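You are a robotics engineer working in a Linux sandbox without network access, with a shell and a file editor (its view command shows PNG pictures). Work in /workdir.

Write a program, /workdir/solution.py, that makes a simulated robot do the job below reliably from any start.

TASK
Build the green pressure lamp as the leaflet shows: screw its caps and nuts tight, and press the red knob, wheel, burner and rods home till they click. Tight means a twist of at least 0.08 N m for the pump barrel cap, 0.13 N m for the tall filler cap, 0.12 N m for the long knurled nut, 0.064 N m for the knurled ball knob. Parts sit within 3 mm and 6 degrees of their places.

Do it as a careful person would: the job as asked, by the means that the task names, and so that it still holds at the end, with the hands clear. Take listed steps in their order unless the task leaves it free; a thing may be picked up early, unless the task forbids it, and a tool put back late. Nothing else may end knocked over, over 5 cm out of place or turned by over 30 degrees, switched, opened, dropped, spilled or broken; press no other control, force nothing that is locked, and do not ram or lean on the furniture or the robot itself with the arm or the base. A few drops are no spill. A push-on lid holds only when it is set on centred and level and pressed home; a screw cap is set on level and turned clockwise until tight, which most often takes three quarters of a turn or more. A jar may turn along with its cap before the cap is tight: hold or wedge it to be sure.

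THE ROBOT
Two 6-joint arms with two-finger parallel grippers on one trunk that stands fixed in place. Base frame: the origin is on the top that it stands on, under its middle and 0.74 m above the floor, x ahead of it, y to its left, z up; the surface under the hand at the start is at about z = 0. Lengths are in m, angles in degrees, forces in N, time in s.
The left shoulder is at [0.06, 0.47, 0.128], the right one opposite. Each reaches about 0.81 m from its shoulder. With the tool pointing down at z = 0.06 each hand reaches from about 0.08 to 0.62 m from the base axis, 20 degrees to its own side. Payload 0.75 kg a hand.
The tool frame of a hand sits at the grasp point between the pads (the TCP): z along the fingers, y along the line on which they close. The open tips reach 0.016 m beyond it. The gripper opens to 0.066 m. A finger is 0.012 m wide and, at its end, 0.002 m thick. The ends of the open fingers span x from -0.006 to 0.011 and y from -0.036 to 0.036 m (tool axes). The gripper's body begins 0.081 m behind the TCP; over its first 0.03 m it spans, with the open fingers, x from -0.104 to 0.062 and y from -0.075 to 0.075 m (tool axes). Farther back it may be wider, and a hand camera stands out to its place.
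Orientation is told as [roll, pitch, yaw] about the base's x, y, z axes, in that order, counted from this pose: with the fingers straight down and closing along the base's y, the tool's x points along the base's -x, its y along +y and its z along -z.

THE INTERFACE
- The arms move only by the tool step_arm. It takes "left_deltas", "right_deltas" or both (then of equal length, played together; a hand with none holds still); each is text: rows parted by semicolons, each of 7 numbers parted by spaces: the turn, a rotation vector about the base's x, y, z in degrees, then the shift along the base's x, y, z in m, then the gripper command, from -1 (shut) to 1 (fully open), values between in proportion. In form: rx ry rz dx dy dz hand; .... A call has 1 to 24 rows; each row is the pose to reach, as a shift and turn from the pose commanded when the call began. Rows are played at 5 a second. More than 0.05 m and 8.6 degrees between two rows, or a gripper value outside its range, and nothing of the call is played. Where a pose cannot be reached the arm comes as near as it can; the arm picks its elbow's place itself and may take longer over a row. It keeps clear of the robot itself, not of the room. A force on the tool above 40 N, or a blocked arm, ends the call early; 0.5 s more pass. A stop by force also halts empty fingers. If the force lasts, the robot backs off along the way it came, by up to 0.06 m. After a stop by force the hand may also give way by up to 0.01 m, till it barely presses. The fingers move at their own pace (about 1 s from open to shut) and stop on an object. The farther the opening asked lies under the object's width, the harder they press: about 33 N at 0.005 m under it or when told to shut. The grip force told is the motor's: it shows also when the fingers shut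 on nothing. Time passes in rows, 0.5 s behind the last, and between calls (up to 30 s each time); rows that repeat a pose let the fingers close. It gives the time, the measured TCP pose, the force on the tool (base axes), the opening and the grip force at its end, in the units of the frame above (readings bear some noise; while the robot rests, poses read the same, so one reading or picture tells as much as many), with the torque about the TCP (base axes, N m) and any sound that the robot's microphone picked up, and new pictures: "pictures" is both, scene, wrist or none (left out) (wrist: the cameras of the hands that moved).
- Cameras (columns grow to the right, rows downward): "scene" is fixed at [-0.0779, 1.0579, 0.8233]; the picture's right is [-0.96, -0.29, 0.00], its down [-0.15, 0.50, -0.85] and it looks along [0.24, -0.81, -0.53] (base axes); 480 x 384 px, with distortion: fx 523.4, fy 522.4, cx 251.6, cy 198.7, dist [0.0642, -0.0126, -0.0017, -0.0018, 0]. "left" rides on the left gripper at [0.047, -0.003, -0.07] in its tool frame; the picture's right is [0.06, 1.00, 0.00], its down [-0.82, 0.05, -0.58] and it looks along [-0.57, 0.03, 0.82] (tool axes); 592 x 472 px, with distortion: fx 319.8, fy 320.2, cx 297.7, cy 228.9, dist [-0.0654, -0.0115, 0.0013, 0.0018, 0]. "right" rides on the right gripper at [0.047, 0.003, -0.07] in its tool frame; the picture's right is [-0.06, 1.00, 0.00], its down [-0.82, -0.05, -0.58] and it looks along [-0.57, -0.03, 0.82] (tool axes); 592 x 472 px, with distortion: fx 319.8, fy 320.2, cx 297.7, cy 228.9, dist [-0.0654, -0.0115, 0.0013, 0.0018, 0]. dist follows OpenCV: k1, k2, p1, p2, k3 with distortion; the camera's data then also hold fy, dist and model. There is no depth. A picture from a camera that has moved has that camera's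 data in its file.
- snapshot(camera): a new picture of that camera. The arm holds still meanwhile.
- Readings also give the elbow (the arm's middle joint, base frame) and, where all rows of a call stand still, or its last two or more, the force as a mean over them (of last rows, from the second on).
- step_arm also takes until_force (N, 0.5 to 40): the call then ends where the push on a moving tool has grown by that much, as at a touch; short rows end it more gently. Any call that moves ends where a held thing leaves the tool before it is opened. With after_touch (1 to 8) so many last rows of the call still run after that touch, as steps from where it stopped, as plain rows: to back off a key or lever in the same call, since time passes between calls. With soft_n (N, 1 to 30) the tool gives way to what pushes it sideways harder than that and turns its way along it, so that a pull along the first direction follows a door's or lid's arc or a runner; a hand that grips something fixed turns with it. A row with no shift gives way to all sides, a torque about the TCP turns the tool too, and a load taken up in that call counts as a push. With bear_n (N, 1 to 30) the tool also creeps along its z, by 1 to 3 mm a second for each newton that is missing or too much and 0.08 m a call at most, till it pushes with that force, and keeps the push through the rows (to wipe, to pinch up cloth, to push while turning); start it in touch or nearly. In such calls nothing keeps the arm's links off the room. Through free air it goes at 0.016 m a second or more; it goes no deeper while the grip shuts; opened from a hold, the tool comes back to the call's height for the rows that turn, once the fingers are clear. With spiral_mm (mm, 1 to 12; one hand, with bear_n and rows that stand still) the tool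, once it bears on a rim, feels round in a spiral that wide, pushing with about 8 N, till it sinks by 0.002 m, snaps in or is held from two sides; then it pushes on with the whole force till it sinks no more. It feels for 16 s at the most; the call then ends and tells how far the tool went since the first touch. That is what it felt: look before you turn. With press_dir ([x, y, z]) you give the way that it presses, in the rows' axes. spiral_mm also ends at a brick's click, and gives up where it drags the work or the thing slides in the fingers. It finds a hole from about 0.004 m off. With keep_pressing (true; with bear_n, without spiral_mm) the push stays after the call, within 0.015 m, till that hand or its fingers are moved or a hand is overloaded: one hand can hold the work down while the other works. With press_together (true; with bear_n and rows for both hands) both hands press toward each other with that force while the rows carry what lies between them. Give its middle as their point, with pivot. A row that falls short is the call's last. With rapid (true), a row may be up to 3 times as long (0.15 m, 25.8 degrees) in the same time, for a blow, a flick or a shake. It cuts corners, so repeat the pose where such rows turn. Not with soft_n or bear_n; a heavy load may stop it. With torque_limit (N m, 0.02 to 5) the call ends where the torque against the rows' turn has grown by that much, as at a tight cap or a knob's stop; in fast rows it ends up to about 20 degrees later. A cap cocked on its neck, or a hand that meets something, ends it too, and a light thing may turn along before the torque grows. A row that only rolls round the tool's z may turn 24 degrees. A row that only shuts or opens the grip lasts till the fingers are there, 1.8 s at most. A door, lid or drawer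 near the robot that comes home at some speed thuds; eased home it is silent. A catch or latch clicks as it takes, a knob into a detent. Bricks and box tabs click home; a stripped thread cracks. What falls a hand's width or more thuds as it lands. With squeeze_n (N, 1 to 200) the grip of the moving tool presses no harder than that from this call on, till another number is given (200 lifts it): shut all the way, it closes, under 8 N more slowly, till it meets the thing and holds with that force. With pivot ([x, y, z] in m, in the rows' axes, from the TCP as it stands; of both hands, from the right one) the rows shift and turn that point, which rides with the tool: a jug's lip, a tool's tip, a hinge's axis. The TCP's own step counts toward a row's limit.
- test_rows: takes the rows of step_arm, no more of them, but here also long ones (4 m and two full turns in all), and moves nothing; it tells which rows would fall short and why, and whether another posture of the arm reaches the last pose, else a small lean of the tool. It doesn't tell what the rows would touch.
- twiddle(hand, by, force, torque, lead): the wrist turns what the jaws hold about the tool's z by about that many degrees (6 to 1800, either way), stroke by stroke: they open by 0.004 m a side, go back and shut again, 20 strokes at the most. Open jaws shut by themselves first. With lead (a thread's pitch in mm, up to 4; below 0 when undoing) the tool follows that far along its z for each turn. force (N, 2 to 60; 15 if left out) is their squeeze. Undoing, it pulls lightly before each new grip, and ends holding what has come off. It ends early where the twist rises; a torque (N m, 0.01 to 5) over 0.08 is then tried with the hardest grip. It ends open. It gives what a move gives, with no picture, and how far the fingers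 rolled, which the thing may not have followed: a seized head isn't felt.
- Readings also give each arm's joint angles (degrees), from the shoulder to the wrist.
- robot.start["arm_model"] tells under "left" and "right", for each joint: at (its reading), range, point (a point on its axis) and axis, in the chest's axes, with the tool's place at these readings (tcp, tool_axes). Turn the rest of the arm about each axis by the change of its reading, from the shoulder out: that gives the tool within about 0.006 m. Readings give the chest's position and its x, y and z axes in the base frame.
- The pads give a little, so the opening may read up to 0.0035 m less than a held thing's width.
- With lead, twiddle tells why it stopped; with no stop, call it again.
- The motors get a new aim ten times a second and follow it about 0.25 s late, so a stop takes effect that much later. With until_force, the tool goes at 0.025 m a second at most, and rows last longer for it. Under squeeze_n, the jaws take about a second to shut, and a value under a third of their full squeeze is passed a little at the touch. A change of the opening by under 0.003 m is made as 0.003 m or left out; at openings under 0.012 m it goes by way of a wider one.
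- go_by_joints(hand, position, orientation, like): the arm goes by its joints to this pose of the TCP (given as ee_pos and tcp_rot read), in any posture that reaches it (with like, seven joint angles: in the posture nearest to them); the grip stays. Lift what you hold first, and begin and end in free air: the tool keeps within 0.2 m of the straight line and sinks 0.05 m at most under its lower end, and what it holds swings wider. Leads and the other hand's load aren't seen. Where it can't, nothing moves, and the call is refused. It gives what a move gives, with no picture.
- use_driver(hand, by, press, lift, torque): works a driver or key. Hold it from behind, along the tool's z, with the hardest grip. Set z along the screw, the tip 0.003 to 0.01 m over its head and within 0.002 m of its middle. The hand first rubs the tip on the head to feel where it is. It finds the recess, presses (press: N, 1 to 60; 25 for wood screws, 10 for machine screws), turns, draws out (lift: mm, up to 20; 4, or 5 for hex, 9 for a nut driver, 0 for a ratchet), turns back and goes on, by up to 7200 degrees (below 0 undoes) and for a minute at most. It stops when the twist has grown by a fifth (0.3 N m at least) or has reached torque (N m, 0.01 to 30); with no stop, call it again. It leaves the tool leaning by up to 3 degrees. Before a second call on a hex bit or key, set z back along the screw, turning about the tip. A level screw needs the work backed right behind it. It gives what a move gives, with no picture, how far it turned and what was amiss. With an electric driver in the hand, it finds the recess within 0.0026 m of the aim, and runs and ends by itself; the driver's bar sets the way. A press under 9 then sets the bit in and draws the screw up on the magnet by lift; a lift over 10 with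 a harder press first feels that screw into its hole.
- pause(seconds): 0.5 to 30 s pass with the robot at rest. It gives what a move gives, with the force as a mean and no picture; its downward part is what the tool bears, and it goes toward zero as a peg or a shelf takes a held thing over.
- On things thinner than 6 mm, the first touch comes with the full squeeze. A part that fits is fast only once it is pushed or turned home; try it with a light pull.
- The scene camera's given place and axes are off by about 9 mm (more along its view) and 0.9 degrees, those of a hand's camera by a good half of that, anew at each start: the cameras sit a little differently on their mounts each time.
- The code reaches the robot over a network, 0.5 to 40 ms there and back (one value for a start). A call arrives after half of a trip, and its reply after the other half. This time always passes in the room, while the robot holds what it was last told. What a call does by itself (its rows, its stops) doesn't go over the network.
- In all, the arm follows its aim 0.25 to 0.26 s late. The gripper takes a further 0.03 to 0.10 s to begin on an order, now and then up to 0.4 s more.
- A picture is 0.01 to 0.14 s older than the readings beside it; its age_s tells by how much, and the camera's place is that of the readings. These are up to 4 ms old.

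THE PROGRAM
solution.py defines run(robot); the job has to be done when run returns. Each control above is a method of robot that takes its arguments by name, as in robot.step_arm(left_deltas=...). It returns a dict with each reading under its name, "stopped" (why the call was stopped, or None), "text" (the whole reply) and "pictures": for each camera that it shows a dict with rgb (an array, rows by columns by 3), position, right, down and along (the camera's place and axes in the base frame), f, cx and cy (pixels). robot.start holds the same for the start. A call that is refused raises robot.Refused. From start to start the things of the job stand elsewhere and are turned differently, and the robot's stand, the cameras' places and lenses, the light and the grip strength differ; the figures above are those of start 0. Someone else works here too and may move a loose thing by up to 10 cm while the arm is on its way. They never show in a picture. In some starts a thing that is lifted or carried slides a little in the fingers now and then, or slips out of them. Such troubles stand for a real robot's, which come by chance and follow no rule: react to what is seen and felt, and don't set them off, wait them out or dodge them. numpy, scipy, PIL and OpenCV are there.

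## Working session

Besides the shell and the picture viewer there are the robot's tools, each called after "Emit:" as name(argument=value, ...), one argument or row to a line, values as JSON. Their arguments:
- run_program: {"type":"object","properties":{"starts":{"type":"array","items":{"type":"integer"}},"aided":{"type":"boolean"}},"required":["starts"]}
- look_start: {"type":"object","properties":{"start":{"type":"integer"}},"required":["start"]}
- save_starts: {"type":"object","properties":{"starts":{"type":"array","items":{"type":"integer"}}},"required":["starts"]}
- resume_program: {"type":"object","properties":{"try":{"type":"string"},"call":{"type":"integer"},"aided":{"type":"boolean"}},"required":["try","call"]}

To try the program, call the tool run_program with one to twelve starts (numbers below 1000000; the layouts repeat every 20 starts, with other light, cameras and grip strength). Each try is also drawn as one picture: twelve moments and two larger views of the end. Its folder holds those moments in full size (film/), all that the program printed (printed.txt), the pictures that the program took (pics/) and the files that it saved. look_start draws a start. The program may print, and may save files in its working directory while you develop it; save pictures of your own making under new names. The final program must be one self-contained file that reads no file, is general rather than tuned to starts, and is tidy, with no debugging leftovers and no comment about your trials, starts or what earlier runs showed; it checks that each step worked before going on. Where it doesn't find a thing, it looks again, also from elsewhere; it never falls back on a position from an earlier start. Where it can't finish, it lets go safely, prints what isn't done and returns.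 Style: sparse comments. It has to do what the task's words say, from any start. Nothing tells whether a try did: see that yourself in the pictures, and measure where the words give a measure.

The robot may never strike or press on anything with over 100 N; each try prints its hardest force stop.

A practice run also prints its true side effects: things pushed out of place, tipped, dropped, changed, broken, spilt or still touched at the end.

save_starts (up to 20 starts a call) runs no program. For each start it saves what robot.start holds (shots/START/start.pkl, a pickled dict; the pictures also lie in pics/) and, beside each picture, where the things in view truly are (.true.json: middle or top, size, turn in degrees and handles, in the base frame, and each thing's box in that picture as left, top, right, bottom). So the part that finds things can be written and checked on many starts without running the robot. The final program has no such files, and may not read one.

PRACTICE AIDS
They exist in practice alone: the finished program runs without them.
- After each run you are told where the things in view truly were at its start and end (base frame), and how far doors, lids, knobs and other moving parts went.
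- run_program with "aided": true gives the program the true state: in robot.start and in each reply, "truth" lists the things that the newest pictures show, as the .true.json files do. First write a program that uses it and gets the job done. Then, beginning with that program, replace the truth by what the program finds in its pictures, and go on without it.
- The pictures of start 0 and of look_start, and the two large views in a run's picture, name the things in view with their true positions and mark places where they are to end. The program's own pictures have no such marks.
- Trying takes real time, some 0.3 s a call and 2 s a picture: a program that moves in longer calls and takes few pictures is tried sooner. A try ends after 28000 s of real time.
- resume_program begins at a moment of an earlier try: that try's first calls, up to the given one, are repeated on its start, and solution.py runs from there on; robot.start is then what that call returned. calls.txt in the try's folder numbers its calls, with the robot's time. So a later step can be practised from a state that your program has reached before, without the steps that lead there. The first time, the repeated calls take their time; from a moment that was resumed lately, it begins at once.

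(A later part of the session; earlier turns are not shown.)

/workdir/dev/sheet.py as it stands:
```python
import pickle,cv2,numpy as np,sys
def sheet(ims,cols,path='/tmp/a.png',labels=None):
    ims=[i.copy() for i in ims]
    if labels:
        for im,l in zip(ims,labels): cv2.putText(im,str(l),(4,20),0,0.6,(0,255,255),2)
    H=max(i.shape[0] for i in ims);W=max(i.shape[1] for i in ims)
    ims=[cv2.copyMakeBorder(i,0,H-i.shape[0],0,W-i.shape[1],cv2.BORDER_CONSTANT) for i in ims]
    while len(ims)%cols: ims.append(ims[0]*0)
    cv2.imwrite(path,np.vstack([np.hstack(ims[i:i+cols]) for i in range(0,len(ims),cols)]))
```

```bash
cd /workdir/dev; cat > p0_head.py <<'E'
"""Builds the green pressure lamp with two arms, guided by their hand cameras."""
import itertools

import cv2
import numpy as np
from scipy.spatial import ConvexHull
from scipy.spatial.transform import Rotation

cv2.setNumThreads(1)
MM = 1e-3
DEG = np.pi / 180
X, Y, Z = np.eye(3)
norm = np.linalg.norm


# ---------------------------------------------------------------- poses (4 x 4, metres and radians)

def rot(v):
    return cv2.Rodrigues(np.asarray(v, float))[0]


def rotvec(R):
    return Rotation.from_matrix(R).as_rotvec()


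def frame(t=(0, 0, 0), R=None):
    T = np.eye(4)
    T[:3, 3] = t
    if R is not None:
        T[:3, :3] = R
    return T


def spot(x, y, z, yaw=0.0):
    """A level pose, from millimetres and degrees."""
    return frame(np.array([x, y, z]) * MM, rot(Z * yaw * DEG))


def inv(T):
    return frame(-T[:3, :3].T @ T[:3, 3], T[:3, :3].T)


def apply(T, P):
    return np.asarray(P) @ T[:3, :3].T + T[:3, 3]


def nudge(T, d):
    """T shifted by d[:3] and turned about its own origin by d[3:], in the outer axes."""
    return frame(T[:3, 3] + d[:3], rot(d[3:]) @ T[:3, :3])


def gap(A, B):
    """The nudge that takes B to A."""
    return np.r_[A[:3, 3] - B[:3, 3], rotvec(A[:3, :3] @ B[:3, :3].T)]


def shifted(T, v):
    return frame(T[:3, 3] + v, T[:3, :3])


def unit(v):
    return v / np.maximum(norm(v, axis=-1, keepdims=True), 1e-12)


def heading(angle):
    return np.array([np.cos(angle), np.sin(angle), 0.0])


def swing(a, b):
    """The shortest rotation from direction a to direction b."""
    c = np.cross(a, b)
    return rot(unit(c) * np.arctan2(norm(c), a @ b))


def wrap(a, period=2 * np.pi):
    return (a + period / 2) % period - period / 2


def spread(shift, turn):
    """A covariance, from deviations in millimetres and degrees."""
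    return np.diag(np.r_[np.ones(3) * shift * MM, np.ones(3) * turn * DEG] ** 2)

E
cat > p1_shapes.py <<'E'

# ---------------------------------------------------------------- shapes (given in millimetres)

GREY, WOOD, BLOCK, GREEN, BRASS, DARK, RED, STEEL, WHITE, GLASS, HOLE, FINGER, ANY = range(13)


class Lathe:
    """A surface of revolution. A third number in a (radius, height) pair sets the stuff from there on."""

    def __init__(self, stuff, profile, at=(0, 0, 0), axis=Z, holes=()):
        self.stuff = np.array([(stuff := p[2] if len(p) > 2 else stuff) for p in profile])
        self.r, self.z = np.array([p[:2] for p in profile], float).T * MM
        self.T = frame(np.array(at) * MM, swing(Z, unit(np.array(axis, float))))
        self.holes = np.array(holes, float).reshape(-1, 3) * MM
        self.dr, self.dz = np.diff(self.r), np.diff(self.z)
        bend = np.abs(wrap(np.diff(np.arctan2(self.dz, self.dr))))
        sharp = np.r_[True, (bend > 40 * DEG) | (np.diff(self.stuff[:-1]) != 0), True]
        self.rims = np.flatnonzero(sharp & (self.r > 0.5 * MM))
        self.folds = np.flatnonzero(~sharp)
        self.middle = apply(self.T, Z * (self.z.min() + self.z.max()) / 2)
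        self.size = np.hypot(self.r.max(), np.ptp(self.z) / 2)

    def points(self, tags):
        k, a = tags.T
        r, z = (np.interp(k, np.arange(len(v)), v) for v in (self.r, self.z))
        return apply(self.T, np.c_[r * np.cos(a), r * np.sin(a), z])

    def edges(self, eye, pitch):
        """Tags and tangents of points on the rims and on the outline as seen from eye."""
        eye = apply(inv(self.T), eye)
        far, toward = np.hypot(eye[0], eye[1]) + 1e-9, np.arctan2(eye[1], eye[0])
        flat = np.abs(self.dz) < 1e-9
        graze = (self.r[:-1] * self.dz + (eye[2] - self.z[:-1]) * self.dr) / (far * np.where(flat, 1e-12, self.dz))
        graze = np.arccos(np.clip(graze, -1, 1))
        tags, ways = [np.zeros((0, 2))], [np.zeros((0, 3))]
        for k in (*self.rims, *self.folds):
            a = np.linspace(-np.pi, np.pi, max(10, int(6.3 * self.r[k] / pitch)), endpoint=False)
            if k in self.folds:
                facing = [(np.abs(a) < graze[j]) == (self.dz[j] > -1e-9) for j in (k - 1, k)]
                a = a[facing[0] != facing[1]]
            a = a + toward
            tags.append(np.c_[np.full(len(a), k), a])
            ways.append(np.c_[-np.sin(a), np.cos(a), 0 * a])
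        for k in np.flatnonzero((graze > 0) & (graze < np.pi)):
            n = int(np.hypot(self.dr[k], self.dz[k]) / pitch + 0.6)
            for a in (toward - graze[k], toward + graze[k]):
                tags.append(np.c_[k + (np.arange(n) + 0.5) / max(n, 1), np.full(n, a)])
                ways.append(np.tile(unit(self.dr[k] * heading(a) + self.dz[k] * Z), (n, 1)))
        return np.vstack(tags), np.vstack(ways) @ self.T[:3, :3].T

    def hit(self, eye, rays):
        o, d = apply(inv(self.T), eye), rays @ self.T[:3, :3]
        flat = np.abs(self.dz) < 1e-9
        slope = self.dr / np.where(flat, 1, self.dz)
        r0, dz = self.r[:-1] + slope * (o[2] - self.z[:-1]), d[:, 2:]
        across, ahead = 1 - dz ** 2, d[:, :2] @ o[:2, None]
        a, b = across - (slope * dz) ** 2, ahead - r0 * slope * dz
        with np.errstate(all='ignore'):
            root = np.sqrt(b * b - a * (o[:2] @ o[:2] - r0 ** 2))
            t = np.where(flat, (self.z[:-1] - o[2]) / dz, np.stack([(-b - root) / a, (-b + root) / a]))
            r = np.sqrt(o[:2] @ o[:2] + 2 * t * ahead + t * t * across)
            s = np.where(flat, (r - self.r[:-1]) / self.dr, (o[2] + t * dz - self.z[:-1]) / self.dz)
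            t = np.where((s >= 0) & (s <= 1) & (t > 0), t, np.inf)
            for x, y, radius in self.holes:
                t[np.hypot(o[0] + t * d[:, :1] - x, o[1] + t * d[:, 1:2] - y) < radius] = np.inf
        t = t.min(0)
        return t.min(1), self.stuff[t.argmin(1)]


class Hull:
    """A convex solid."""

    def __init__(self, stuff, corners):
        self.stuff, self.corners = np.array([stuff]), np.array(corners, float) * MM
        hull = ConvexHull(self.corners)
        self.planes = hull.equations
        self.lines = np.array([np.delete(hull.simplices[i], k) for i, k in np.ndindex(hull.neighbors.shape)
                               if i < hull.neighbors[i, k]
                               and self.planes[i, :3] @ self.planes[hull.neighbors[i, k], :3] < 0.95])
        self.middle = (self.corners.min(0) + self.corners.max(0)) / 2
        self.size = norm(self.corners - self.middle, axis=1).max()

    def points(self, tags):
        a, b = (self.corners[tags[:, k].astype(int)] for k in (0, 1))
        return a + (b - a) * tags[:, 2:]

    def edges(self, eye, pitch):
        way = self.corners[self.lines[:, 1]] - self.corners[self.lines[:, 0]]
        n = np.clip(norm(way, axis=1) / pitch, 1, 70).astype(int)
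        along = np.concatenate([(np.arange(k) + 0.5) / k for k in n])
        return np.c_[np.repeat(self.lines, n, 0), along], np.repeat(unit(way), n, 0)

    def hit(self, eye, rays):
        rate = rays @ self.planes[:, :3].T + 1e-12
        t = -(self.planes[:, :3] @ eye + self.planes[:, 3]) / rate
        enter, leave = np.where(rate < 0, t, 0).max(1), np.where(rate > 0, t, np.inf).min(1)
        return np.where((enter < leave) & (enter > 0), enter, np.inf), np.repeat(self.stuff, len(rays))


def box(stuff, x, y, z0, z1, length, width, yaw=0.0):
    corners = itertools.product((-length / 2, length / 2), (-width / 2, width / 2), (z0, z1))
    return Hull(stuff, np.array(list(corners)) @ rot(Z * yaw * DEG).T + [x, y, 0])


def holder(x, y, radius, side=30.0, top=26.0):
    """A wooden block with a socket in it."""
    return [box(BLOCK, x, y, 12, top, side, side), Lathe(ANY, [(radius, top + 0.05), (0, top + 0.05)], (x, y, 0))]

E
cat > p3_view.py <<'E'

# ---------------------------------------------------------------- pictures

class Thing:
    """A rigid body with its estimated pose and that pose's covariance, in the board's frame."""

    def __init__(self, name, shapes, T=None, cov=None):
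        self.name, self.shapes, self.T, self.cov = name, shapes, T, cov
        self.middles = np.array([s.middle for s in shapes])
        self.sizes = np.array([s.size for s in shapes])


def cast(things, eye, rays, through=(GLASS,)):
    """Distance, stuff and owner of what each ray meets first."""
    depth, stuff, owner = np.full(len(rays), np.inf), np.full(len(rays), GREY), np.full(len(rays), -1)
    for i, thing in enumerate(things):
        o, d = apply(inv(thing.T), eye), rays @ thing.T[:3, :3]
        to = thing.middles - o
        along = to @ d.T
        near = ((to * to).sum(1) - thing.sizes ** 2)[:, None] < along * np.maximum(along, 0)
        for shape, mask in zip(thing.shapes, near):
            k = np.flatnonzero(mask)
            if len(k) and shape.stuff[0] not in through:
                t, m = shape.hit(o, d[k])
                front = t < depth[k]
                depth[k[front]], stuff[k[front]], owner[k[front]] = t[front], m[front], i
    return depth, stuff, owner


class View:
    """One picture. Points in it are given in ideal pixels: undistorted, from the optical axis."""

    def __init__(self, picture, T):
        self.T = T
        self.f, self.fy = picture['f'], picture.get('fy', picture['f'])
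        self.centre = picture['cx'], picture['cy']
        self.dist = np.array(picture.get('dist', np.zeros(5)), float).tolist()
        self.rgb = cv2.GaussianBlur(picture['rgb'].astype(np.float32), (0, 0), 0.6)

    def pixels(self, uv):
        x, y = (np.asarray(uv[..., k] / self.f, np.float32).clip(-1.3, 1.3) for k in (0, 1))
        k1, k2, p1, p2, k3 = self.dist
        s = x * x + y * y
        radial = 1 + s * (k1 + s * (k2 + s * k3))
        return (self.centre[0] + self.f * (x * radial + 2 * p1 * x * y + p2 * (s + 2 * x * x)),
                self.centre[1] + self.fy * (y * radial + 2 * p2 * x * y + p1 * (s + 2 * y * y)))

    def sample(self, image, uv):
        return cv2.remap(image, *self.pixels(uv), cv2.INTER_LINEAR, borderMode=cv2.BORDER_REPLICATE)

    def within(self, uv, margin=4):
        u, v = self.pixels(uv)
        h, w = self.rgb.shape[:2]
        return (u > margin) & (u < w - 1 - margin) & (v > margin) & (v < h - 1 - margin)

    def project(self, P):
        c = (P - self.T[:3, 3]) @ self.T[:3, :3]
        return self.f * c[..., :2] / np.maximum(c[..., 2:], 1e-4)

    def rays(self, uv):
        return unit(np.c_[uv, np.full(len(uv), self.f)]) @ self.T[:3, :3].T

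    def slopes(self, P):
        """How the pixels of the points change as the points move: (n, 2, 3)."""
        c = (P - self.T[:3, 3]) @ self.T[:3, :3]
        J = np.zeros((len(P), 2, 3))
        J[:, 0, 0] = J[:, 1, 1] = 1
        J[:, :, 2] = -c[:, :2] / c[:, 2:]
        return self.f / c[:, 2, None, None] * J @ self.T[:3, :3].T


class Edges:
    """The points of the things' edges that a view should show, with the stuff on their two sides."""

    def __init__(self, view, things, scene, step=5.0):
        eye = view.T[:3, 3]
        P, ways, owner, kind = [np.zeros((0, 3))], [np.zeros((0, 3))], [[]], [[]]
        self.source = []
        for i, thing in enumerate(things):
            local = apply(inv(thing.T), eye)
            to = apply(thing.T, thing.middles) - eye
            far = norm(to, axis=1)
            for shape, d, ahead in zip(thing.shapes, far, to @ view.T[:3, 2]):
                if ahead + shape.size > 0.6 * (d - shape.size):
                    tags, way = shape.edges(local, step * max(d, 0.06) / view.f)
                    self.source.append((thing, shape, tags))
                    P.append(apply(thing.T, shape.points(tags)))
                    ways.append(way @ thing.T[:3, :3].T)
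                    owner.append(np.full(len(tags), i))
                    kind.append(np.full(len(tags), shape.stuff[0]))
        P, ways, owner, kind = np.vstack(P), np.vstack(ways), np.concatenate(owner), np.concatenate(kind)
        k = np.flatnonzero(view.within(view.project(P)) & ((P - eye) @ view.T[:3, 2] > 0.02))
        k = k[cast(scene, eye, unit(P[k] - eye))[0] > norm(P[k] - eye, axis=1) - 0.8 * MM]
        uv, tangent = view.project(P[k]), unit(np.einsum('nij,nj->ni', view.slopes(P[k]), ways[k]))
        normal = tangent[:, ::-1] * [1, -1]
        depth, stuff, _ = (v.reshape(2, -1) for v in cast(scene, eye, view.rays(np.r_[uv - 1.6 * normal, uv + 1.6 * normal])))
        keep = ((stuff == FINGER).any(0) == (kind[k] == FINGER)) & (stuff != FINGER).any(0)
        self.index = k[keep]
        self.P, self.owner = P[self.index], owner[self.index].astype(int)
        self.uv, self.normal, self.stuff = uv[keep], normal[keep], stuff[:, keep]
        self.kind = kind[self.index].astype(int)


OPPONENT = np.array([[0.33, 0.34, 0.33], [1.1, -1.1, 0], [0.5, 0.5, -1.0]], np.float32)


def crossings(view, edges, reach, count=3):
    """Offsets along the normals at which the picture has edges, and how well each suits."""
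    s = np.arange(-reach - 2, reach + 3.0)
    line = view.sample(view.rgb, edges.uv[:, None] + s[:, None] * edges.normal[:, None]) @ OPPONENT.T
    step = norm(line[:, 2:] - line[:, :-2], axis=2)
    a, b, c = step[:, :-2], step[:, 1:-1], step[:, 2:]
    contrast = b / (line[:, :-4, 0] + line[:, 4:, 0] + 80)
    merit = ((b >= a) & (b > c)) * contrast ** 2 / (contrast ** 2 + 0.06 ** 2)
    offset = s[2:-2] + 0.5 * (a - c) / np.minimum(a - 2 * b + c, -1e-6)
    best = np.argsort(-merit * (1 - 0.5 * np.abs(s[2:-2]) / reach), 1)[:, :count]
    merit = np.take_along_axis(merit, best, 1)
    return np.where(merit > 0, np.take_along_axis(offset, best, 1), 0), merit
E
cat > models0.py <<'E'
# parametric models for measuring
P0=dict(bx0=-118,bx1=197,by0=-410,by1=410,blk=30,blkz=26,bb_x=-5,bb_y=-170,bb_r=5.5,gb_x=-5,gb_y=-255,gb_r=3.5,pb_x=-5,pb_y=-315,pb_r=8.3,sb_x=-5,sb_y=-375,sb_r=8.3,
 r1x=-90,r1y=340,r2x=-57,r2y=385,r3x=-24,r3y=340,r4x=9,r4y=385,rb_r=3.5,peg_x=-80,peg_y=-132,peg_r=5,peg_z=19,
 cl_d=86,cl_l=28,cl_w=12,cl_z=22,cl_a=120,rail_y=25,rail_w=8,rail_l=134,
 tR=78,tz1=52,tR2=76.5,tz2=59,tR3=72,tz3=63,tz4=67,sR=37,sz=71,ct_R=9,ct_r=6.3,ct_z=124,st_x=-27,st_R=6.3,st_r=3.2,st_z=124,
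 fn_y=58,fn_R=10.5,fn_r=8,fn_z=77,pn_y=-58,pn_R=10.5,pn_r=8,pn_z=75,v_x=-55,v_R=8,v_z=73,v_r=3,v_z2=82,
 pl_R=67,pl_t=3,pl_Ro=53,pl_Ri=50.5,pl_h=11,pl_c=9.7,pl_sx=-27,pl_s=7.2,bo_d=42.4,bo_R=5.5,bo_r=3.2,bo_h=13,
 rg_R=67,rg_t=3,rg_Ro=53,rg_Ri=50.5,rg_h=10,rg_d=42.4,rg_r=3.3,
 bf_R=37,bf_t=1.5,bf_z2=3.5,bf_Ro=12.5,bf_Ri=9.7,bf_h=10.5,bf_sx=-27,bf_s=7.2,
 co_R=40.5,co_r=39,co_h=46, gl_R=49,gl_r=46.5,gl_h=100,
 hd_R=65.5,hd_z0=5,hd_z1=7,hd_r1=24,hd_z2=30,hd_z3=45,hd_r2=27,hd_z4=50,hd_r3=5,hd_h=53,hd_r=3.7,
 pc_R=14.2,pc_h=14,pc_r=3.6,fc_R=15.2,fc_h=21,rk_R=10.3,rk_h=15,wh_R=14.7,wh_h=13,
 sn_R=10.5,sn_r=8,sn_z=14,sn_h=21,sn_b=7.5, ba_R=11,ba_z=16,ba_r=7,ba_h=22, nu_R=10.3,nu_h=30,
 pg_R=7.5,pg_c=7,pg_r=3,pg_z0=33,pg_z1=36,pg_F=7.5,pg_h=66, ge_r=3,ge_R=5,ge_z0=10,ge_z1=12,ge_z2=75,ge_t=1,ge_h=82,
 ro_r=3,ro_R=5,ro_z0=83,ro_z1=85,ro_r2=2.7,ro_z2=89,ro_t=1,ro_h=94,
 bu_r0=5,bu_z0=11,bu_R=7,bu_z1=14,bu_r=6,bu_zb=82,bu_zt=92,bu_x0=-35,bu_x1=7,bu_w=14,bu_sr=3,bu_h=158,bu_cy=28,bu_cz=86,bu_cr=3.5,bu_mr=9.5,bu_m0=47,bu_m1=72,bu_sx=-27,bu_sR=7,bu_sz=70)
def build(P):
    class O: pass
    p=O();p.__dict__.update(P);S={}
    S['board']=[box(WOOD,(p.bx0+p.bx1)/2,(p.by0+p.by1)/2,11.5,12,p.bx1-p.bx0,p.by1-p.by0)]
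    for k in('bb','gb','pb','sb'): S['board']+=holder(P[k+'_x'],P[k+'_y'],P[k+'_r'],p.blk,p.blkz)
    for k in('r1','r2','r3','r4'): S['board']+=holder(P[k+'x'],P[k+'y'],p.rb_r,p.blk,p.blkz)
    S['board'].append(Lathe(BLOCK,[(p.peg_r,12),(p.peg_r,p.peg_z),(0,p.peg_z)],(p.peg_x,p.peg_y,0)))
    for a in(0,p.cl_a,-p.cl_a): S['board'].append(box(BLOCK,p.cl_d*np.cos(a*DEG),p.cl_d*np.sin(a*DEG),12,p.cl_z,p.cl_w,p.cl_l,a))
    for s in(-1,1): S['board'].append(box(BLOCK,115,330+s*p.rail_y,12,22,p.rail_l,p.rail_w))
    tube=lambda R,r,z,at:Lathe(BRASS,[(R,55),(R,z),(r,z,HOLE),(0,z)],at)
    S['tank']=[Lathe(GREEN,[(p.tR,0),(p.tR,p.tz1),(p.tR2,p.tz2),(p.tR3,p.tz3),(p.sR,p.tz4),(p.sR,p.sz),(0,p.sz)]),
      tube(p.ct_R,p.ct_r,p.ct_z,(0,0,0)),tube(p.st_R,p.st_r,p.st_z,(p.st_x,0,0)),tube(p.fn_R,p.fn_r,p.fn_z,(0,p.fn_y,0)),tube(p.pn_R,p.pn_r,p.pn_z,(0,p.pn_y,0)),
      Lathe(BRASS,[(p.v_R,55),(p.v_R,p.v_z),(p.v_r,p.v_z,STEEL),(p.v_r,p.v_z2),(0,p.v_z2)],(p.v_x,0,0))]
    pm=[(1,1),(1,-1),(-1,1),(-1,-1)]
    bore=lambda m,r,z0,z1,x,y:Lathe(m,[(r,z1),(r,z0)],(x,y,0))
    S['plate']=[Lathe(STEEL,[(p.pl_c,0),(p.pl_R,0),(p.pl_R,p.pl_t),(p.pl_Ro,p.pl_t),(p.pl_Ro,p.pl_h),(p.pl_Ri,p.pl_h),(p.pl_Ri,p.pl_t),(p.pl_c,p.pl_t),(p.pl_c,0)],holes=[(p.pl_sx,0,p.pl_s)]),bore(STEEL,p.pl_s,0,p.pl_t,p.pl_sx,0)]
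    S['plate']+=[Lathe(STEEL,[(p.bo_R,p.pl_t),(p.bo_R,p.bo_h),(p.bo_r,p.bo_h,ANY),(0,p.bo_h)],(a*p.bo_d,b*p.bo_d,0)) for a,b in pm]
    S['ring']=[Lathe(STEEL,[(p.rg_Ri,0),(p.rg_R,0),(p.rg_R,p.rg_t),(p.rg_Ro,p.rg_t),(p.rg_Ro,p.rg_h),(p.rg_Ri,p.rg_h),(p.rg_Ri,0)])]+[Lathe(ANY,[(p.rg_r,p.rg_t+.05),(0,p.rg_t+.05)],(a*p.rg_d,b*p.rg_d,0)) for a,b in pm]
    S['baffle']=[Lathe(BRASS,[(p.bf_Ri,0),(p.bf_R,0),(p.bf_R,p.bf_t),(p.bf_Ro,p.bf_z2),(p.bf_Ro,p.bf_h),(p.bf_Ri,p.bf_h),(p.bf_Ri,0)],holes=[(p.bf_sx,0,p.bf_s)]),bore(BRASS,p.bf_s,0,(p.bf_t+p.bf_z2)/2,p.bf_sx,0)]
    S['collar']=[Lathe(ANY,[(p.co_r,0),(p.co_R,0),(p.co_R,p.co_h,STEEL),(p.co_r,p.co_h,ANY),(p.co_r,0)])]
    S['globe']=[Lathe(GLASS,[(p.gl_r,0),(p.gl_R,0),(p.gl_R,p.gl_h),(p.gl_r,p.gl_h),(p.gl_r,0)])]
    S['hood']=[Lathe(GREEN,[(0,p.hd_z0),(p.hd_R,p.hd_z0),(p.hd_R,p.hd_z1),(p.hd_r1,p.hd_z2),(p.hd_r1,p.hd_z3),(p.hd_r2,p.hd_z3),(p.hd_r2,p.hd_z4),(p.hd_r3+5,p.hd_h),(p.hd_r,p.hd_h,HOLE),(0,p.hd_h)])]
    can=lambda m,R,h:[Lathe(m,[(0,0),(R,0),(R,h),(0,h)])]
    S['pump cap']=[Lathe(BRASS,[(0,0),(p.pc_R,0),(p.pc_R,p.pc_h),(p.pc_r,p.pc_h,HOLE),(0,p.pc_h)])]
    S['filler cap']=can(BRASS,p.fc_R,p.fc_h);S['knob']=can(RED,p.rk_R,p.rk_h);S['wheel']=can(DARK,p.wh_R,p.wh_h);S['nut']=can(BRASS,p.nu_R,p.nu_h)
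    S['strainer']=[Lathe(BRASS,[(0,0),(p.sn_b,0),(p.sn_b,p.sn_z),(p.sn_R,p.sn_z),(p.sn_R,p.sn_h),(p.sn_r,p.sn_h,ANY),(0,p.sn_h)])]
    S['ball']=[Lathe(BRASS,[(0,0),(p.ba_R,0),(p.ba_R,p.ba_z),(p.ba_r,p.ba_h),(0,p.ba_h)])]
    S['plunger']=[Lathe(ANY,[(0,0),(p.pg_R,0),(p.pg_R,p.pg_c),(p.pg_r,p.pg_c,STEEL),(p.pg_r,p.pg_z0,BRASS),(p.pg_F,p.pg_z0),(p.pg_F,p.pg_z1),(p.pg_r,p.pg_z1,STEEL),(p.pg_r,p.pg_h),(0,p.pg_h)])]
    S['generator']=[Lathe(BRASS,[(0,0),(p.ge_r,0),(p.ge_r,p.ge_z0),(p.ge_R,p.ge_z0),(p.ge_R,p.ge_z1),(p.ge_r,p.ge_z1),(p.ge_r,p.ge_z2),(p.ge_t,p.ge_h),(0,p.ge_h)])]
    S['rod']=[Lathe(STEEL,[(0,0),(p.ro_r,0),(p.ro_r,p.ro_z0),(p.ro_R,p.ro_z0),(p.ro_R,p.ro_z1),(p.ro_r2,p.ro_z1),(p.ro_r2,p.ro_z2),(p.ro_t,p.ro_h),(0,p.ro_h)])]
    S['burner']=[Lathe(BRASS,[(0,0),(p.bu_r0,0),(p.bu_r0,p.bu_z0),(p.bu_R,p.bu_z0),(p.bu_R,p.bu_z1),(p.bu_r,p.bu_z1),(p.bu_r,p.bu_zb+2)]),
      Lathe(STEEL,[(p.bu_sr,p.bu_zt-2),(p.bu_sr,p.bu_h),(0,p.bu_h)]),box(BRASS,(p.bu_x0+p.bu_x1)/2,0,p.bu_zb,p.bu_zt,p.bu_x1-p.bu_x0,p.bu_w),
      Lathe(BRASS,[(0,-p.bu_cy),(p.bu_cr,-p.bu_cy),(p.bu_cr,p.bu_cy),(0,p.bu_cy)],(0,0,p.bu_cz),Y),Lathe(BRASS,[(0,p.bu_sz),(p.bu_sR,p.bu_sz),(p.bu_sR,p.bu_zb+1)],(p.bu_sx,0,0))]
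    for s in(-1,1): S['burner']+=[Lathe(WHITE,[(0,p.bu_m0),(p.bu_mr*.6,p.bu_m0),(p.bu_mr,p.bu_m0+6),(p.bu_mr,p.bu_m1-6),(p.bu_cr,p.bu_m1+2,BRASS),(p.bu_cr,p.bu_cz)],(0,s*p.bu_cy,0))]
    return S
E
cat > measure.py <<'E'
import pickle,json,sys,os
for f in('p0_head','p1_shapes','p3_view','models0'): exec(open(f'/workdir/dev/{f}.py').read())
from sheet import sheet
np.set_printoptions(precision=2,suppress=True,linewidth=200)
NAMES={'leather-cupped plunger':'plunger','fuel strainer':'strainer','perforated collar':'collar','burner plate':'plate','brass heat baffle':'baffle','straight generator':'generator','clean glass globe':'globe','frame top ring':'ring','green enamel hood':'hood','pump barrel cap':'pump cap','red pump knob':'knob','tall filler cap':'filler cap','black valve handwheel':'wheel','long knurled nut':'nut','twin-mantle burner':'burner','frame rod':'rod'}
def draw(view,E,col=(255,0,255),k=1,crop=None,bgr=None):
    im=np.clip(view.rgb[:,:,::-1]*1.15,0,255).astype(np.uint8)
    im=cv2.resize(im,None,fx=k,fy=k,interpolation=cv2.INTER_CUBIC)
    u,v=view.pixels(E.uv)
    for a,b in zip((u+.5)*k-.5,(v+.5)*k-.5): cv2.circle(im,(int(a*16),int(b*16)),int(11 if k<3 else 18),col,-1,cv2.LINE_AA,4)
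    if crop is not None:
        c=np.array(view.pixels(view.project(np.array([crop[0]]))))[:,0]*k; h=crop[1]
        im=cv2.getRectSubPix(im,(2*h,2*h),(float(c[0]),float(c[1])))
    return im[::-1,::-1]
def solve_cam(v,things,sig,iters=(12,6,3)):
    T0=v.T.copy();W=np.linalg.inv(sig)
    for reach in iters:
        E=Edges(v,things,things,6); ok=v.sample(v.mask,E.uv[:,None])[:,0]>0.99
        off,mer=crossings(v,E,reach); mer=mer*ok[:,None]
        g=np.einsum('ni,nij->nj',E.normal,v.slopes(E.P)); J=-np.c_[g,np.cross(E.P-v.T[:3,3],g)]
        d=np.zeros(6);e0=gap(v.T,T0)
        if reach>8:
            D=np.random.default_rng(0).normal(size=(3000,6))@np.linalg.cholesky(sig).T*0.8;D[0]=0
            s=np.arange(-reach-3,reach+4);tab=(mer[:,None,:]*np.exp(-(s[None,:,None]-off[:,None,:])**2/8)).max(2)
            idx=np.clip(np.round(D@J.T).astype(int)+reach+3,0,len(s)-1)
            d=D[tab[np.arange(len(J)),idx].sum(1).argmax()]
        for sg in np.geomspace(min(reach/2,3),0.6,12):
            r=off-(J@d)[:,None];w=mer*np.exp(-r*r/2/sg**2);w=w/(w.sum(1,keepdims=True)+0.15)
            H=(J.T*w.sum(1))@J/sg**2/4
            d=d+np.linalg.solve(H+W,J.T@(w*r).sum(1)/sg**2/4-W@(d+e0))
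        v.T=nudge(v.T,d)
    v.q=w.sum()/max(ok.sum(),1);v.n=ok.sum()
def masks(V):
    for s in('left','right'):
        g=np.percentile([v.rgb.max(2) for v in V if v.side==s],85,axis=0)
        m=cv2.erode((g>85).astype(np.uint8),np.ones((9,9),np.uint8)).astype(np.float32)
        for v in V:
            if v.side==s: v.mask=m
def world(S,truth,org):
    th=[Thing('board',S['board'],np.eye(4)),Thing('tank',S['tank'],spot(0,0,12))]
    for t in truth:
        n=NAMES[t['name']]
        if n in('rod','nut') or t['tilt']>20: continue
        c=(np.array(t['centre'])-org)*1e3
        if n=='burner': c[0]+=8
        th.append(Thing(n,S[n],spot(c[0],c[1],t['foot_top_z'][0]*1e3)))
    for x,y in((-90,340),(-57,385),(-24,340),(9,385)): th.append(Thing('rod',S['rod'],spot(x,y,12)))
    return th
E
cat > /tmp/m1.py <<'E'
import sys,time; sys.path.insert(0,'/workdir/dev')
from measure import *
C=pickle.load(open('cams11.pkl','rb'));L=pickle.load(open('../runs/005_start11/log.pkl','rb'))
org=np.array([.305,-.03,0]);V=[]
for c,r in zip(C,L):
    v=View(r['pictures'][r['side']],frame(c['ts']-org,c['Rs']));v.side=r['side'];V.append(v)
masks(V)
th=world(build(P0),L[0]['truth'],org)
ims=[]
I=(1,10,12,15,31,46)
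for i in I:
    t=time.time();solve_cam(V[i],th,spread(3,0.7));print(i,V[i].q,V[i].n,time.time()-t)
    ims.append(draw(V[i],Edges(V[i],th,th,4),k=1))
sheet(ims,3,labels=I)
E
OMP_NUM_THREADS=1 python3 /tmp/m1.py
```

```text
1 0.53429370048718 931 0.08223724365234375
10 0.446672021842645 1428 0.11598849296569824
12 0.40911200896257405 928 0.09966897964477539
15 0.446982031494278 1072 0.09117627143859863
31 0.5315974171988008 1389 0.10885119438171387
46 0.500420355754783 1433 0.09544825553894043
```

View /tmp/a.png

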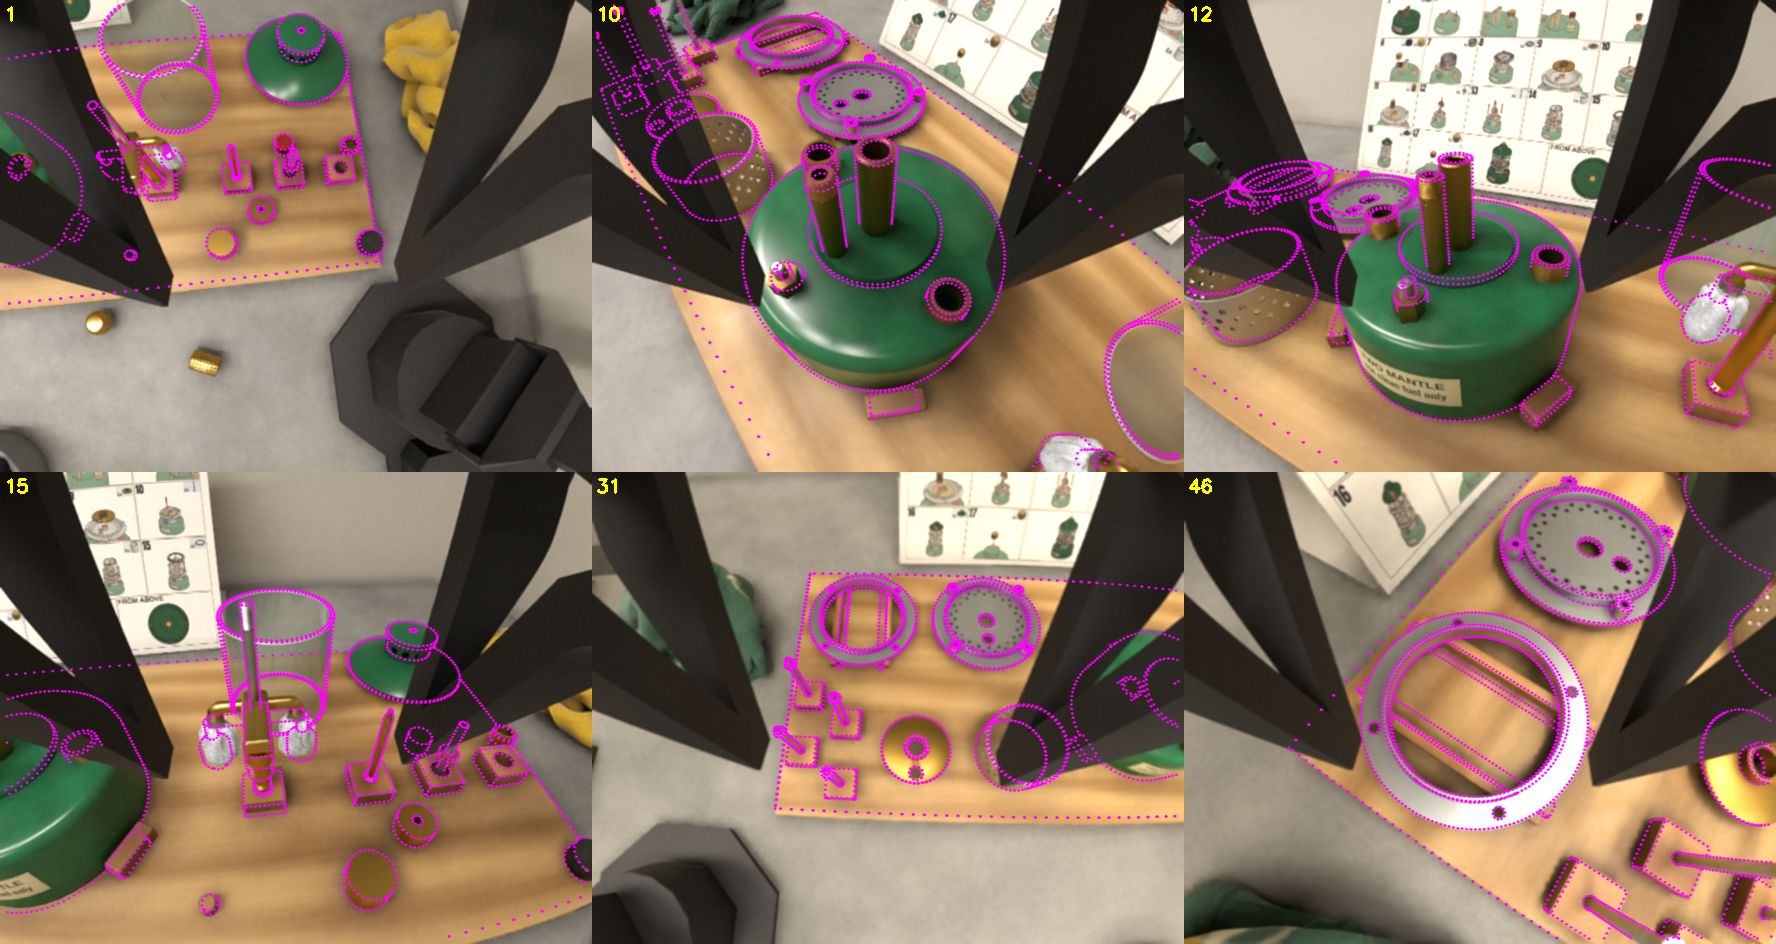

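```bash
cd /workdir/dev; export OMP_NUM_THREADS=1; cat > ba.py <<'E'
from measure import *
def ba(V,th,P,rounds,loose=None,fixed=(),sd=2.0,prior=None,build=build):
    """V views (each with .things or shared th); optimises cams, thing xy(+yaw), params"""
    keys=[k for k in P if k not in fixed]; prior=prior or dict(P); nk=len(keys)
    for t in th:
        if not hasattr(t,'T0'): t.T0=t.T.copy()
    for reach,sg in rounds:
        S=build(P)
        for t in th: t.__init__(t.name,S[t.name],t.T)
        dS={}
        for j,k in enumerate(keys):
            S2=build({**P,k:P[k]+0.01})
            for n in S:
                for a,b in zip(S[n],S2[n]):
                    same=np.allclose(a.corners,b.corners,atol=1e-9,rtol=0) if isinstance(a,Hull) else (np.array_equal(a.r,b.r) and np.array_equal(a.z,b.z) and np.array_equal(a.T,b.T))
                    if not same: dS.setdefault(id(a),[]).append((j,b))
        n=nk+6*len(th); data=[]
        for v in V:
            tv=getattr(v,'things',th)
            E=Edges(v,tv,tv,4); ok=v.sample(v.mask,E.uv[:,None])[:,0]>0.99
            off,mer=crossings(v,E,reach);mer=mer*ok[:,None]
            g=np.einsum('ni,nij->nj',E.normal,v.slopes(E.P))
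            J=np.zeros((len(g),n+6),np.float32);J[:,n:]=-np.c_[g,np.cross(E.P-v.T[:3,3],g)]
            at=0
            for t,s,tags in E.source:
                rows=np.flatnonzero((E.index>=at)&(E.index<at+len(tags)));tg=tags[E.index[rows]-at];at+=len(tags)
                if not len(rows): continue
                i=th.index(t);J[rows,nk+6*i:nk+6*i+6]=np.c_[g[rows],np.cross(E.P[rows]-t.T[:3,3],g[rows])]
                for j,b in dS.get(id(s),[]): J[rows,j]=(((b.points(tg)-s.points(tg))@t.T[:3,:3].T)*g[rows]).sum(1)/0.01
            import scipy.sparse as sp
            data.append((sp.csr_matrix(J).astype(float),off,mer)); v.nok=ok.sum()
        W=np.r_[np.full(nk,1/sd**2),np.concatenate([1/np.diag(t.prior) for t in th])]
        e0=np.r_[[P[k]-prior[k] for k in keys],np.concatenate([gap(t.T,t.T0) for t in th])]
        d=np.zeros(n);dc=np.zeros((len(V),6));Wc=np.linalg.inv(spread(5,1))
        for s in np.geomspace(sg,max(0.5,sg/2),4):
            H=np.diag(W);b=-W*(d+e0);back=[]
            for (J,off,mer),c,v in zip(data,dc,V):
                r=off-(J@np.r_[d,c])[:,None];w=mer*np.exp(-r*r/2/s**2);w=w/(w.sum(1,keepdims=True)+0.15)
                h=(J.T@J.multiply(w.sum(1)[:,None])).toarray()/s**2/4;g=J.T@(w*r).sum(1)/s**2/4
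                Ci=np.linalg.inv(h[n:,n:]+Wc);H=H+h[:n,:n]-h[:n,n:]@Ci@h[n:,:n];b=b+g[:n]-h[:n,n:]@Ci@g[n:]
                back.append((Ci@g[n:],Ci@h[n:,:n]));v.q=w.sum()/max(1,v.nok);v.cov=Ci
            x=np.linalg.solve(H,b);d+=x;dc+=np.array([a-B@x for a,B in back])
        for j,k in enumerate(keys):P[k]+=d[j]
        for i,t in enumerate(th):t.T=nudge(t.T,d[nk+6*i:nk+6*i+6])
        for v,c in zip(V,dc):v.T=nudge(v.T,c)
        print('round',reach,sg,'q',np.mean([v.q for v in V]).round(3),flush=True)
    S=build(P)
    for t in th: t.__init__(t.name,S[t.name],t.T)
    return dict(zip(keys,np.sqrt(np.diag(np.linalg.inv(H)))[:nk]))
def setpri(th):
    for t in th:
        t.prior={'board':spread(1e-4,1e-4),'tank':spread([2,2,1e-4],[1e-4,1e-4,1]),'strainer':spread([3,3,1],[8,8,1e-3]),'ball':spread([5,5,1e-3],1e-3)}.get(t.name,spread([.4,.4,1e-4],[1e-4,1e-4,.3]))
        if t.name in('plate','ring','baffle','generator','plunger'): t.prior=spread([.03,.03,1e-4],[1e-4,1e-4,.1])
        if t.name=='rod': t.prior=spread([1,1,1e-4],[1,1,1e-3])
        if t.name=='burner': t.prior=spread([.3,.3,.3],[1,1,1])
E
cat > /tmp/m1.py <<'E'
import sys,time; sys.path.insert(0,'/workdir/dev')
from ba import *
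C=pickle.load(open('cams11.pkl','rb'));L=pickle.load(open('../runs/005_start11/log.pkl','rb'))
org=np.array([.305,-.03,0]);V=[]
for c,r in zip(C,L):
    v=View(r['pictures'][r['side']],frame(c['ts']-org,c['Rs']));v.side=r['side'];v.i=c['i'];V.append(v)
masks(V)
P=dict(P0);P.update(bx0=-120,bx1=195,by0=-415,blk=32,bu_cz=90,cl_l=30)
th=world(build(P),L[0]['truth'],org);th.append(Thing('ball',build(P)['ball'],spot(-146,-101,0)));setpri(th)
for v in V: solve_cam(v,th,spread(5,1.2),(20,10,4))
print([(v.i,round(v.q,2)) for v in V if v.q<0.38])
G=[v for v in V if v.q>0.33 and v.n>300]
ba(G,th,P,[(8,3),(6,2),(5,1.5)])
for v in V: solve_cam(v,th,spread(5,1.2),(20,10,4))
G=[v for v in V if v.q>0.42 and v.n>300]
sd=ba(G,th,P,[(5,1.5),(3,1),(3,.7),(3,.6)])
print([(v.i,round(float(v.q),2)) for v in V if v.q<0.5])
print(' '.join(f'{k}={P[k]:.2f}'+('?' if sd[k]>0.3 else '') for k in P))
for t in th: print(t.name,t.T[:3,3]*1e3,np.degrees(rotvec(t.T[:3,:3])))
pickle.dump((P,[v.T for v in V],[v.q for v in V],[(t.name,t.T) for t in th]),open('ba11.pkl','wb'))
E
time python3 /tmp/m1.py
```

```text
[(27, np.float64(0.3)), (28, np.float64(0.26)), (35, np.float64(0.38)), (36, np.float64(0.35)), (37, np.float64(0.34)), (38, np.float64(0.36)), (39, np.float64(0.35))]
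round 8 3 q 0.736
round 6 2 q 0.706
round 5 1.5 q 0.664
round 5 1.5 q 0.669
round 3 1 q 0.598
round 3 0.7 q 0.601
round 3 0.6 q 0.602
[(44, 0.48)]
bx0=-124.78 bx1=194.27 by0=-409.58 by1=409.64 blk=31.79 blkz=25.81 bb_x=-0.26 bb_y=-169.98 bb_r=8.04 gb_x=-5.11 gb_y=-254.98 gb_r=2.90 pb_x=-5.02 pb_y=-315.00 pb_r=8.04 sb_x=-4.73 sb_y=-375.29 sb_r=8.06 r1x=-90.08 r1y=340.10 r2x=-57.09 r2y=385.08 r3x=-24.16 r3y=340.10 r4x=8.89 r4y=385.07 rb_r=3.68 peg_x=-80.11 peg_y=-129.99 peg_r=5.48 peg_z=22.24 cl_d=85.63 cl_l=34.62 cl_w=12.96 cl_z=25.12 cl_a=117.35 rail_y=26.55 rail_w=3.15 rail_l=128.64 tR=78.12 tz1=47.01? tR2=77.06 tz2=58.17 tR3=75.45 tz3=60.89 tz4=61.30 sR=33.97 sz=68.79 ct_R=8.79 ct_r=5.92 ct_z=123.26 st_x=-27.03 st_R=5.77 st_r=3.09 st_z=126.14 fn_y=58.14 fn_R=11.19 fn_r=8.10 fn_z=79.89 pn_y=-58.08 pn_R=9.95 pn_r=7.42 pn_z=76.17 v_x=-58.01 v_R=7.45 v_z=76.03 v_r=3.34 v_z2=83.97 pl_R=67.10 pl_t=2.35 pl_Ro=52.06 pl_Ri=52.04 pl_h=8.62 pl_c=9.73 pl_sx=-26.82 pl_s=6.66 bo_d=42.10 bo_R=6.13 bo_r=2.91 bo_h=12.85 rg_R=67.01 rg_t=2.76 rg_Ro=50.80 rg_Ri=50.83 rg_h=9.90 rg_d=42.09 rg_r=3.24 bf_R=36.86 bf_t=1.09 bf_z2=2.79 bf_Ro=12.89 bf_Ri=9.57 bf_h=10.53 bf_sx=-26.88 bf_s=6.62 co_R=40.12 co_r=38.23 co_h=45.71 gl_R=47.86 gl_r=47.87 gl_h=100.96 hd_R=65.56 hd_z0=8.78 hd_z1=8.78 hd_r1=25.32 hd_z2=32.03 hd_z3=48.44 hd_r2=29.06 hd_z4=48.45 hd_r3=5.15? hd_h=53.25 hd_r=3.91 pc_R=13.55 pc_h=14.02 pc_r=3.52 fc_R=14.47 fc_h=21.05 rk_R=9.75 rk_h=14.65 wh_R=14.24 wh_h=12.69 sn_R=10.40 sn_r=7.33 sn_z=12.87? sn_h=19.99? sn_b=7.52 ba_R=12.24 ba_z=16.42? ba_r=8.17 ba_h=21.88 nu_R=10.30? nu_h=30.00? pg_R=7.50? pg_c=7.00? pg_r=2.97 pg_z0=32.99 pg_z1=36.13 pg_F=7.25 pg_h=64.50 ge_r=2.83 ge_R=5.25 ge_z0=12.52 ge_z1=12.52 ge_z2=77.05? ge_t=1.26 ge_h=81.80 ro_r=2.96 ro_R=5.27 ro_z0=84.86 ro_z1=84.86 ro_r2=2.29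 ro_z2=91.03 ro_t=0.87 ro_h=93.88 bu_r0=5.00? bu_z0=11.27? bu_R=8.12 bu_z1=14.01? bu_r=5.77 bu_zb=79.27? bu_zt=91.21 bu_x0=-34.73 bu_x1=4.79 bu_w=16.06 bu_sr=3.00 bu_h=156.34 bu_cy=27.22 bu_cz=88.90 bu_cr=4.09 bu_mr=9.59 bu_m0=48.03 bu_m1=74.48? bu_sx=-25.62 bu_sR=5.55 bu_sz=70.38?
board [ 0.  0. -0.] [-0. -0.  0.]
tank [ 4.81  0.04 12.  ] [-0.   -0.   -0.06]
plunger [  -5.01 -315.02   12.  ] [ 0. -0.  0.]
strainer [  18.59 -390.15   13.85] [-0.03  7.89 -0.01]
collar [-50.06 155.01  12.  ] [-0.  0.  0.]
plate [115.01 175.    22.  ] [-0.    0.   -0.02]
baffle [-50.   261.98  22.  ] [ 0.    0.   -0.02]
generator [  -5.05 -254.98   16.  ] [-0. -0. -0.]
globe [ 109.45 -192.36   12.  ] [ 0.  0. -0.]
ring [115.   330.01  22.  ] [ 0.   -0.   -0.03]
hood [ 150.26 -345.01   12.  ] [-0. -0. -0.]
pump cap [ -46.01 -278.2    12.  ] [-0.  0. -0.]
knob [  32.   -312.83   12.  ] [-0.  0.  0.]
filler cap [ -80.2 -232.2   12. ] [-0.  0. -0.]
wheel [ -95.94 -397.84   12.  ] [-0. -0.  0.]
burner [  -0.49 -170.18   14.92] [-0.16  0.09  0.13]
rod [-90.   339.83  12.  ] [-0.22 -0.08 -0.  ]
rod [-57.2  385.02  12.  ] [-0.03  0.13 -0.  ]
rod [-23.93 339.87  12.  ] [-0.18 -0.09 -0.  ]
rod [  9.01 385.02  12.  ] [ 0.   -0.04 -0.  ]
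ball [-148.08  -94.28   -0.  ] [ 0. -0. -0.]
real	0m31.939s
user	0m30.382s
sys	0m1.544s
```

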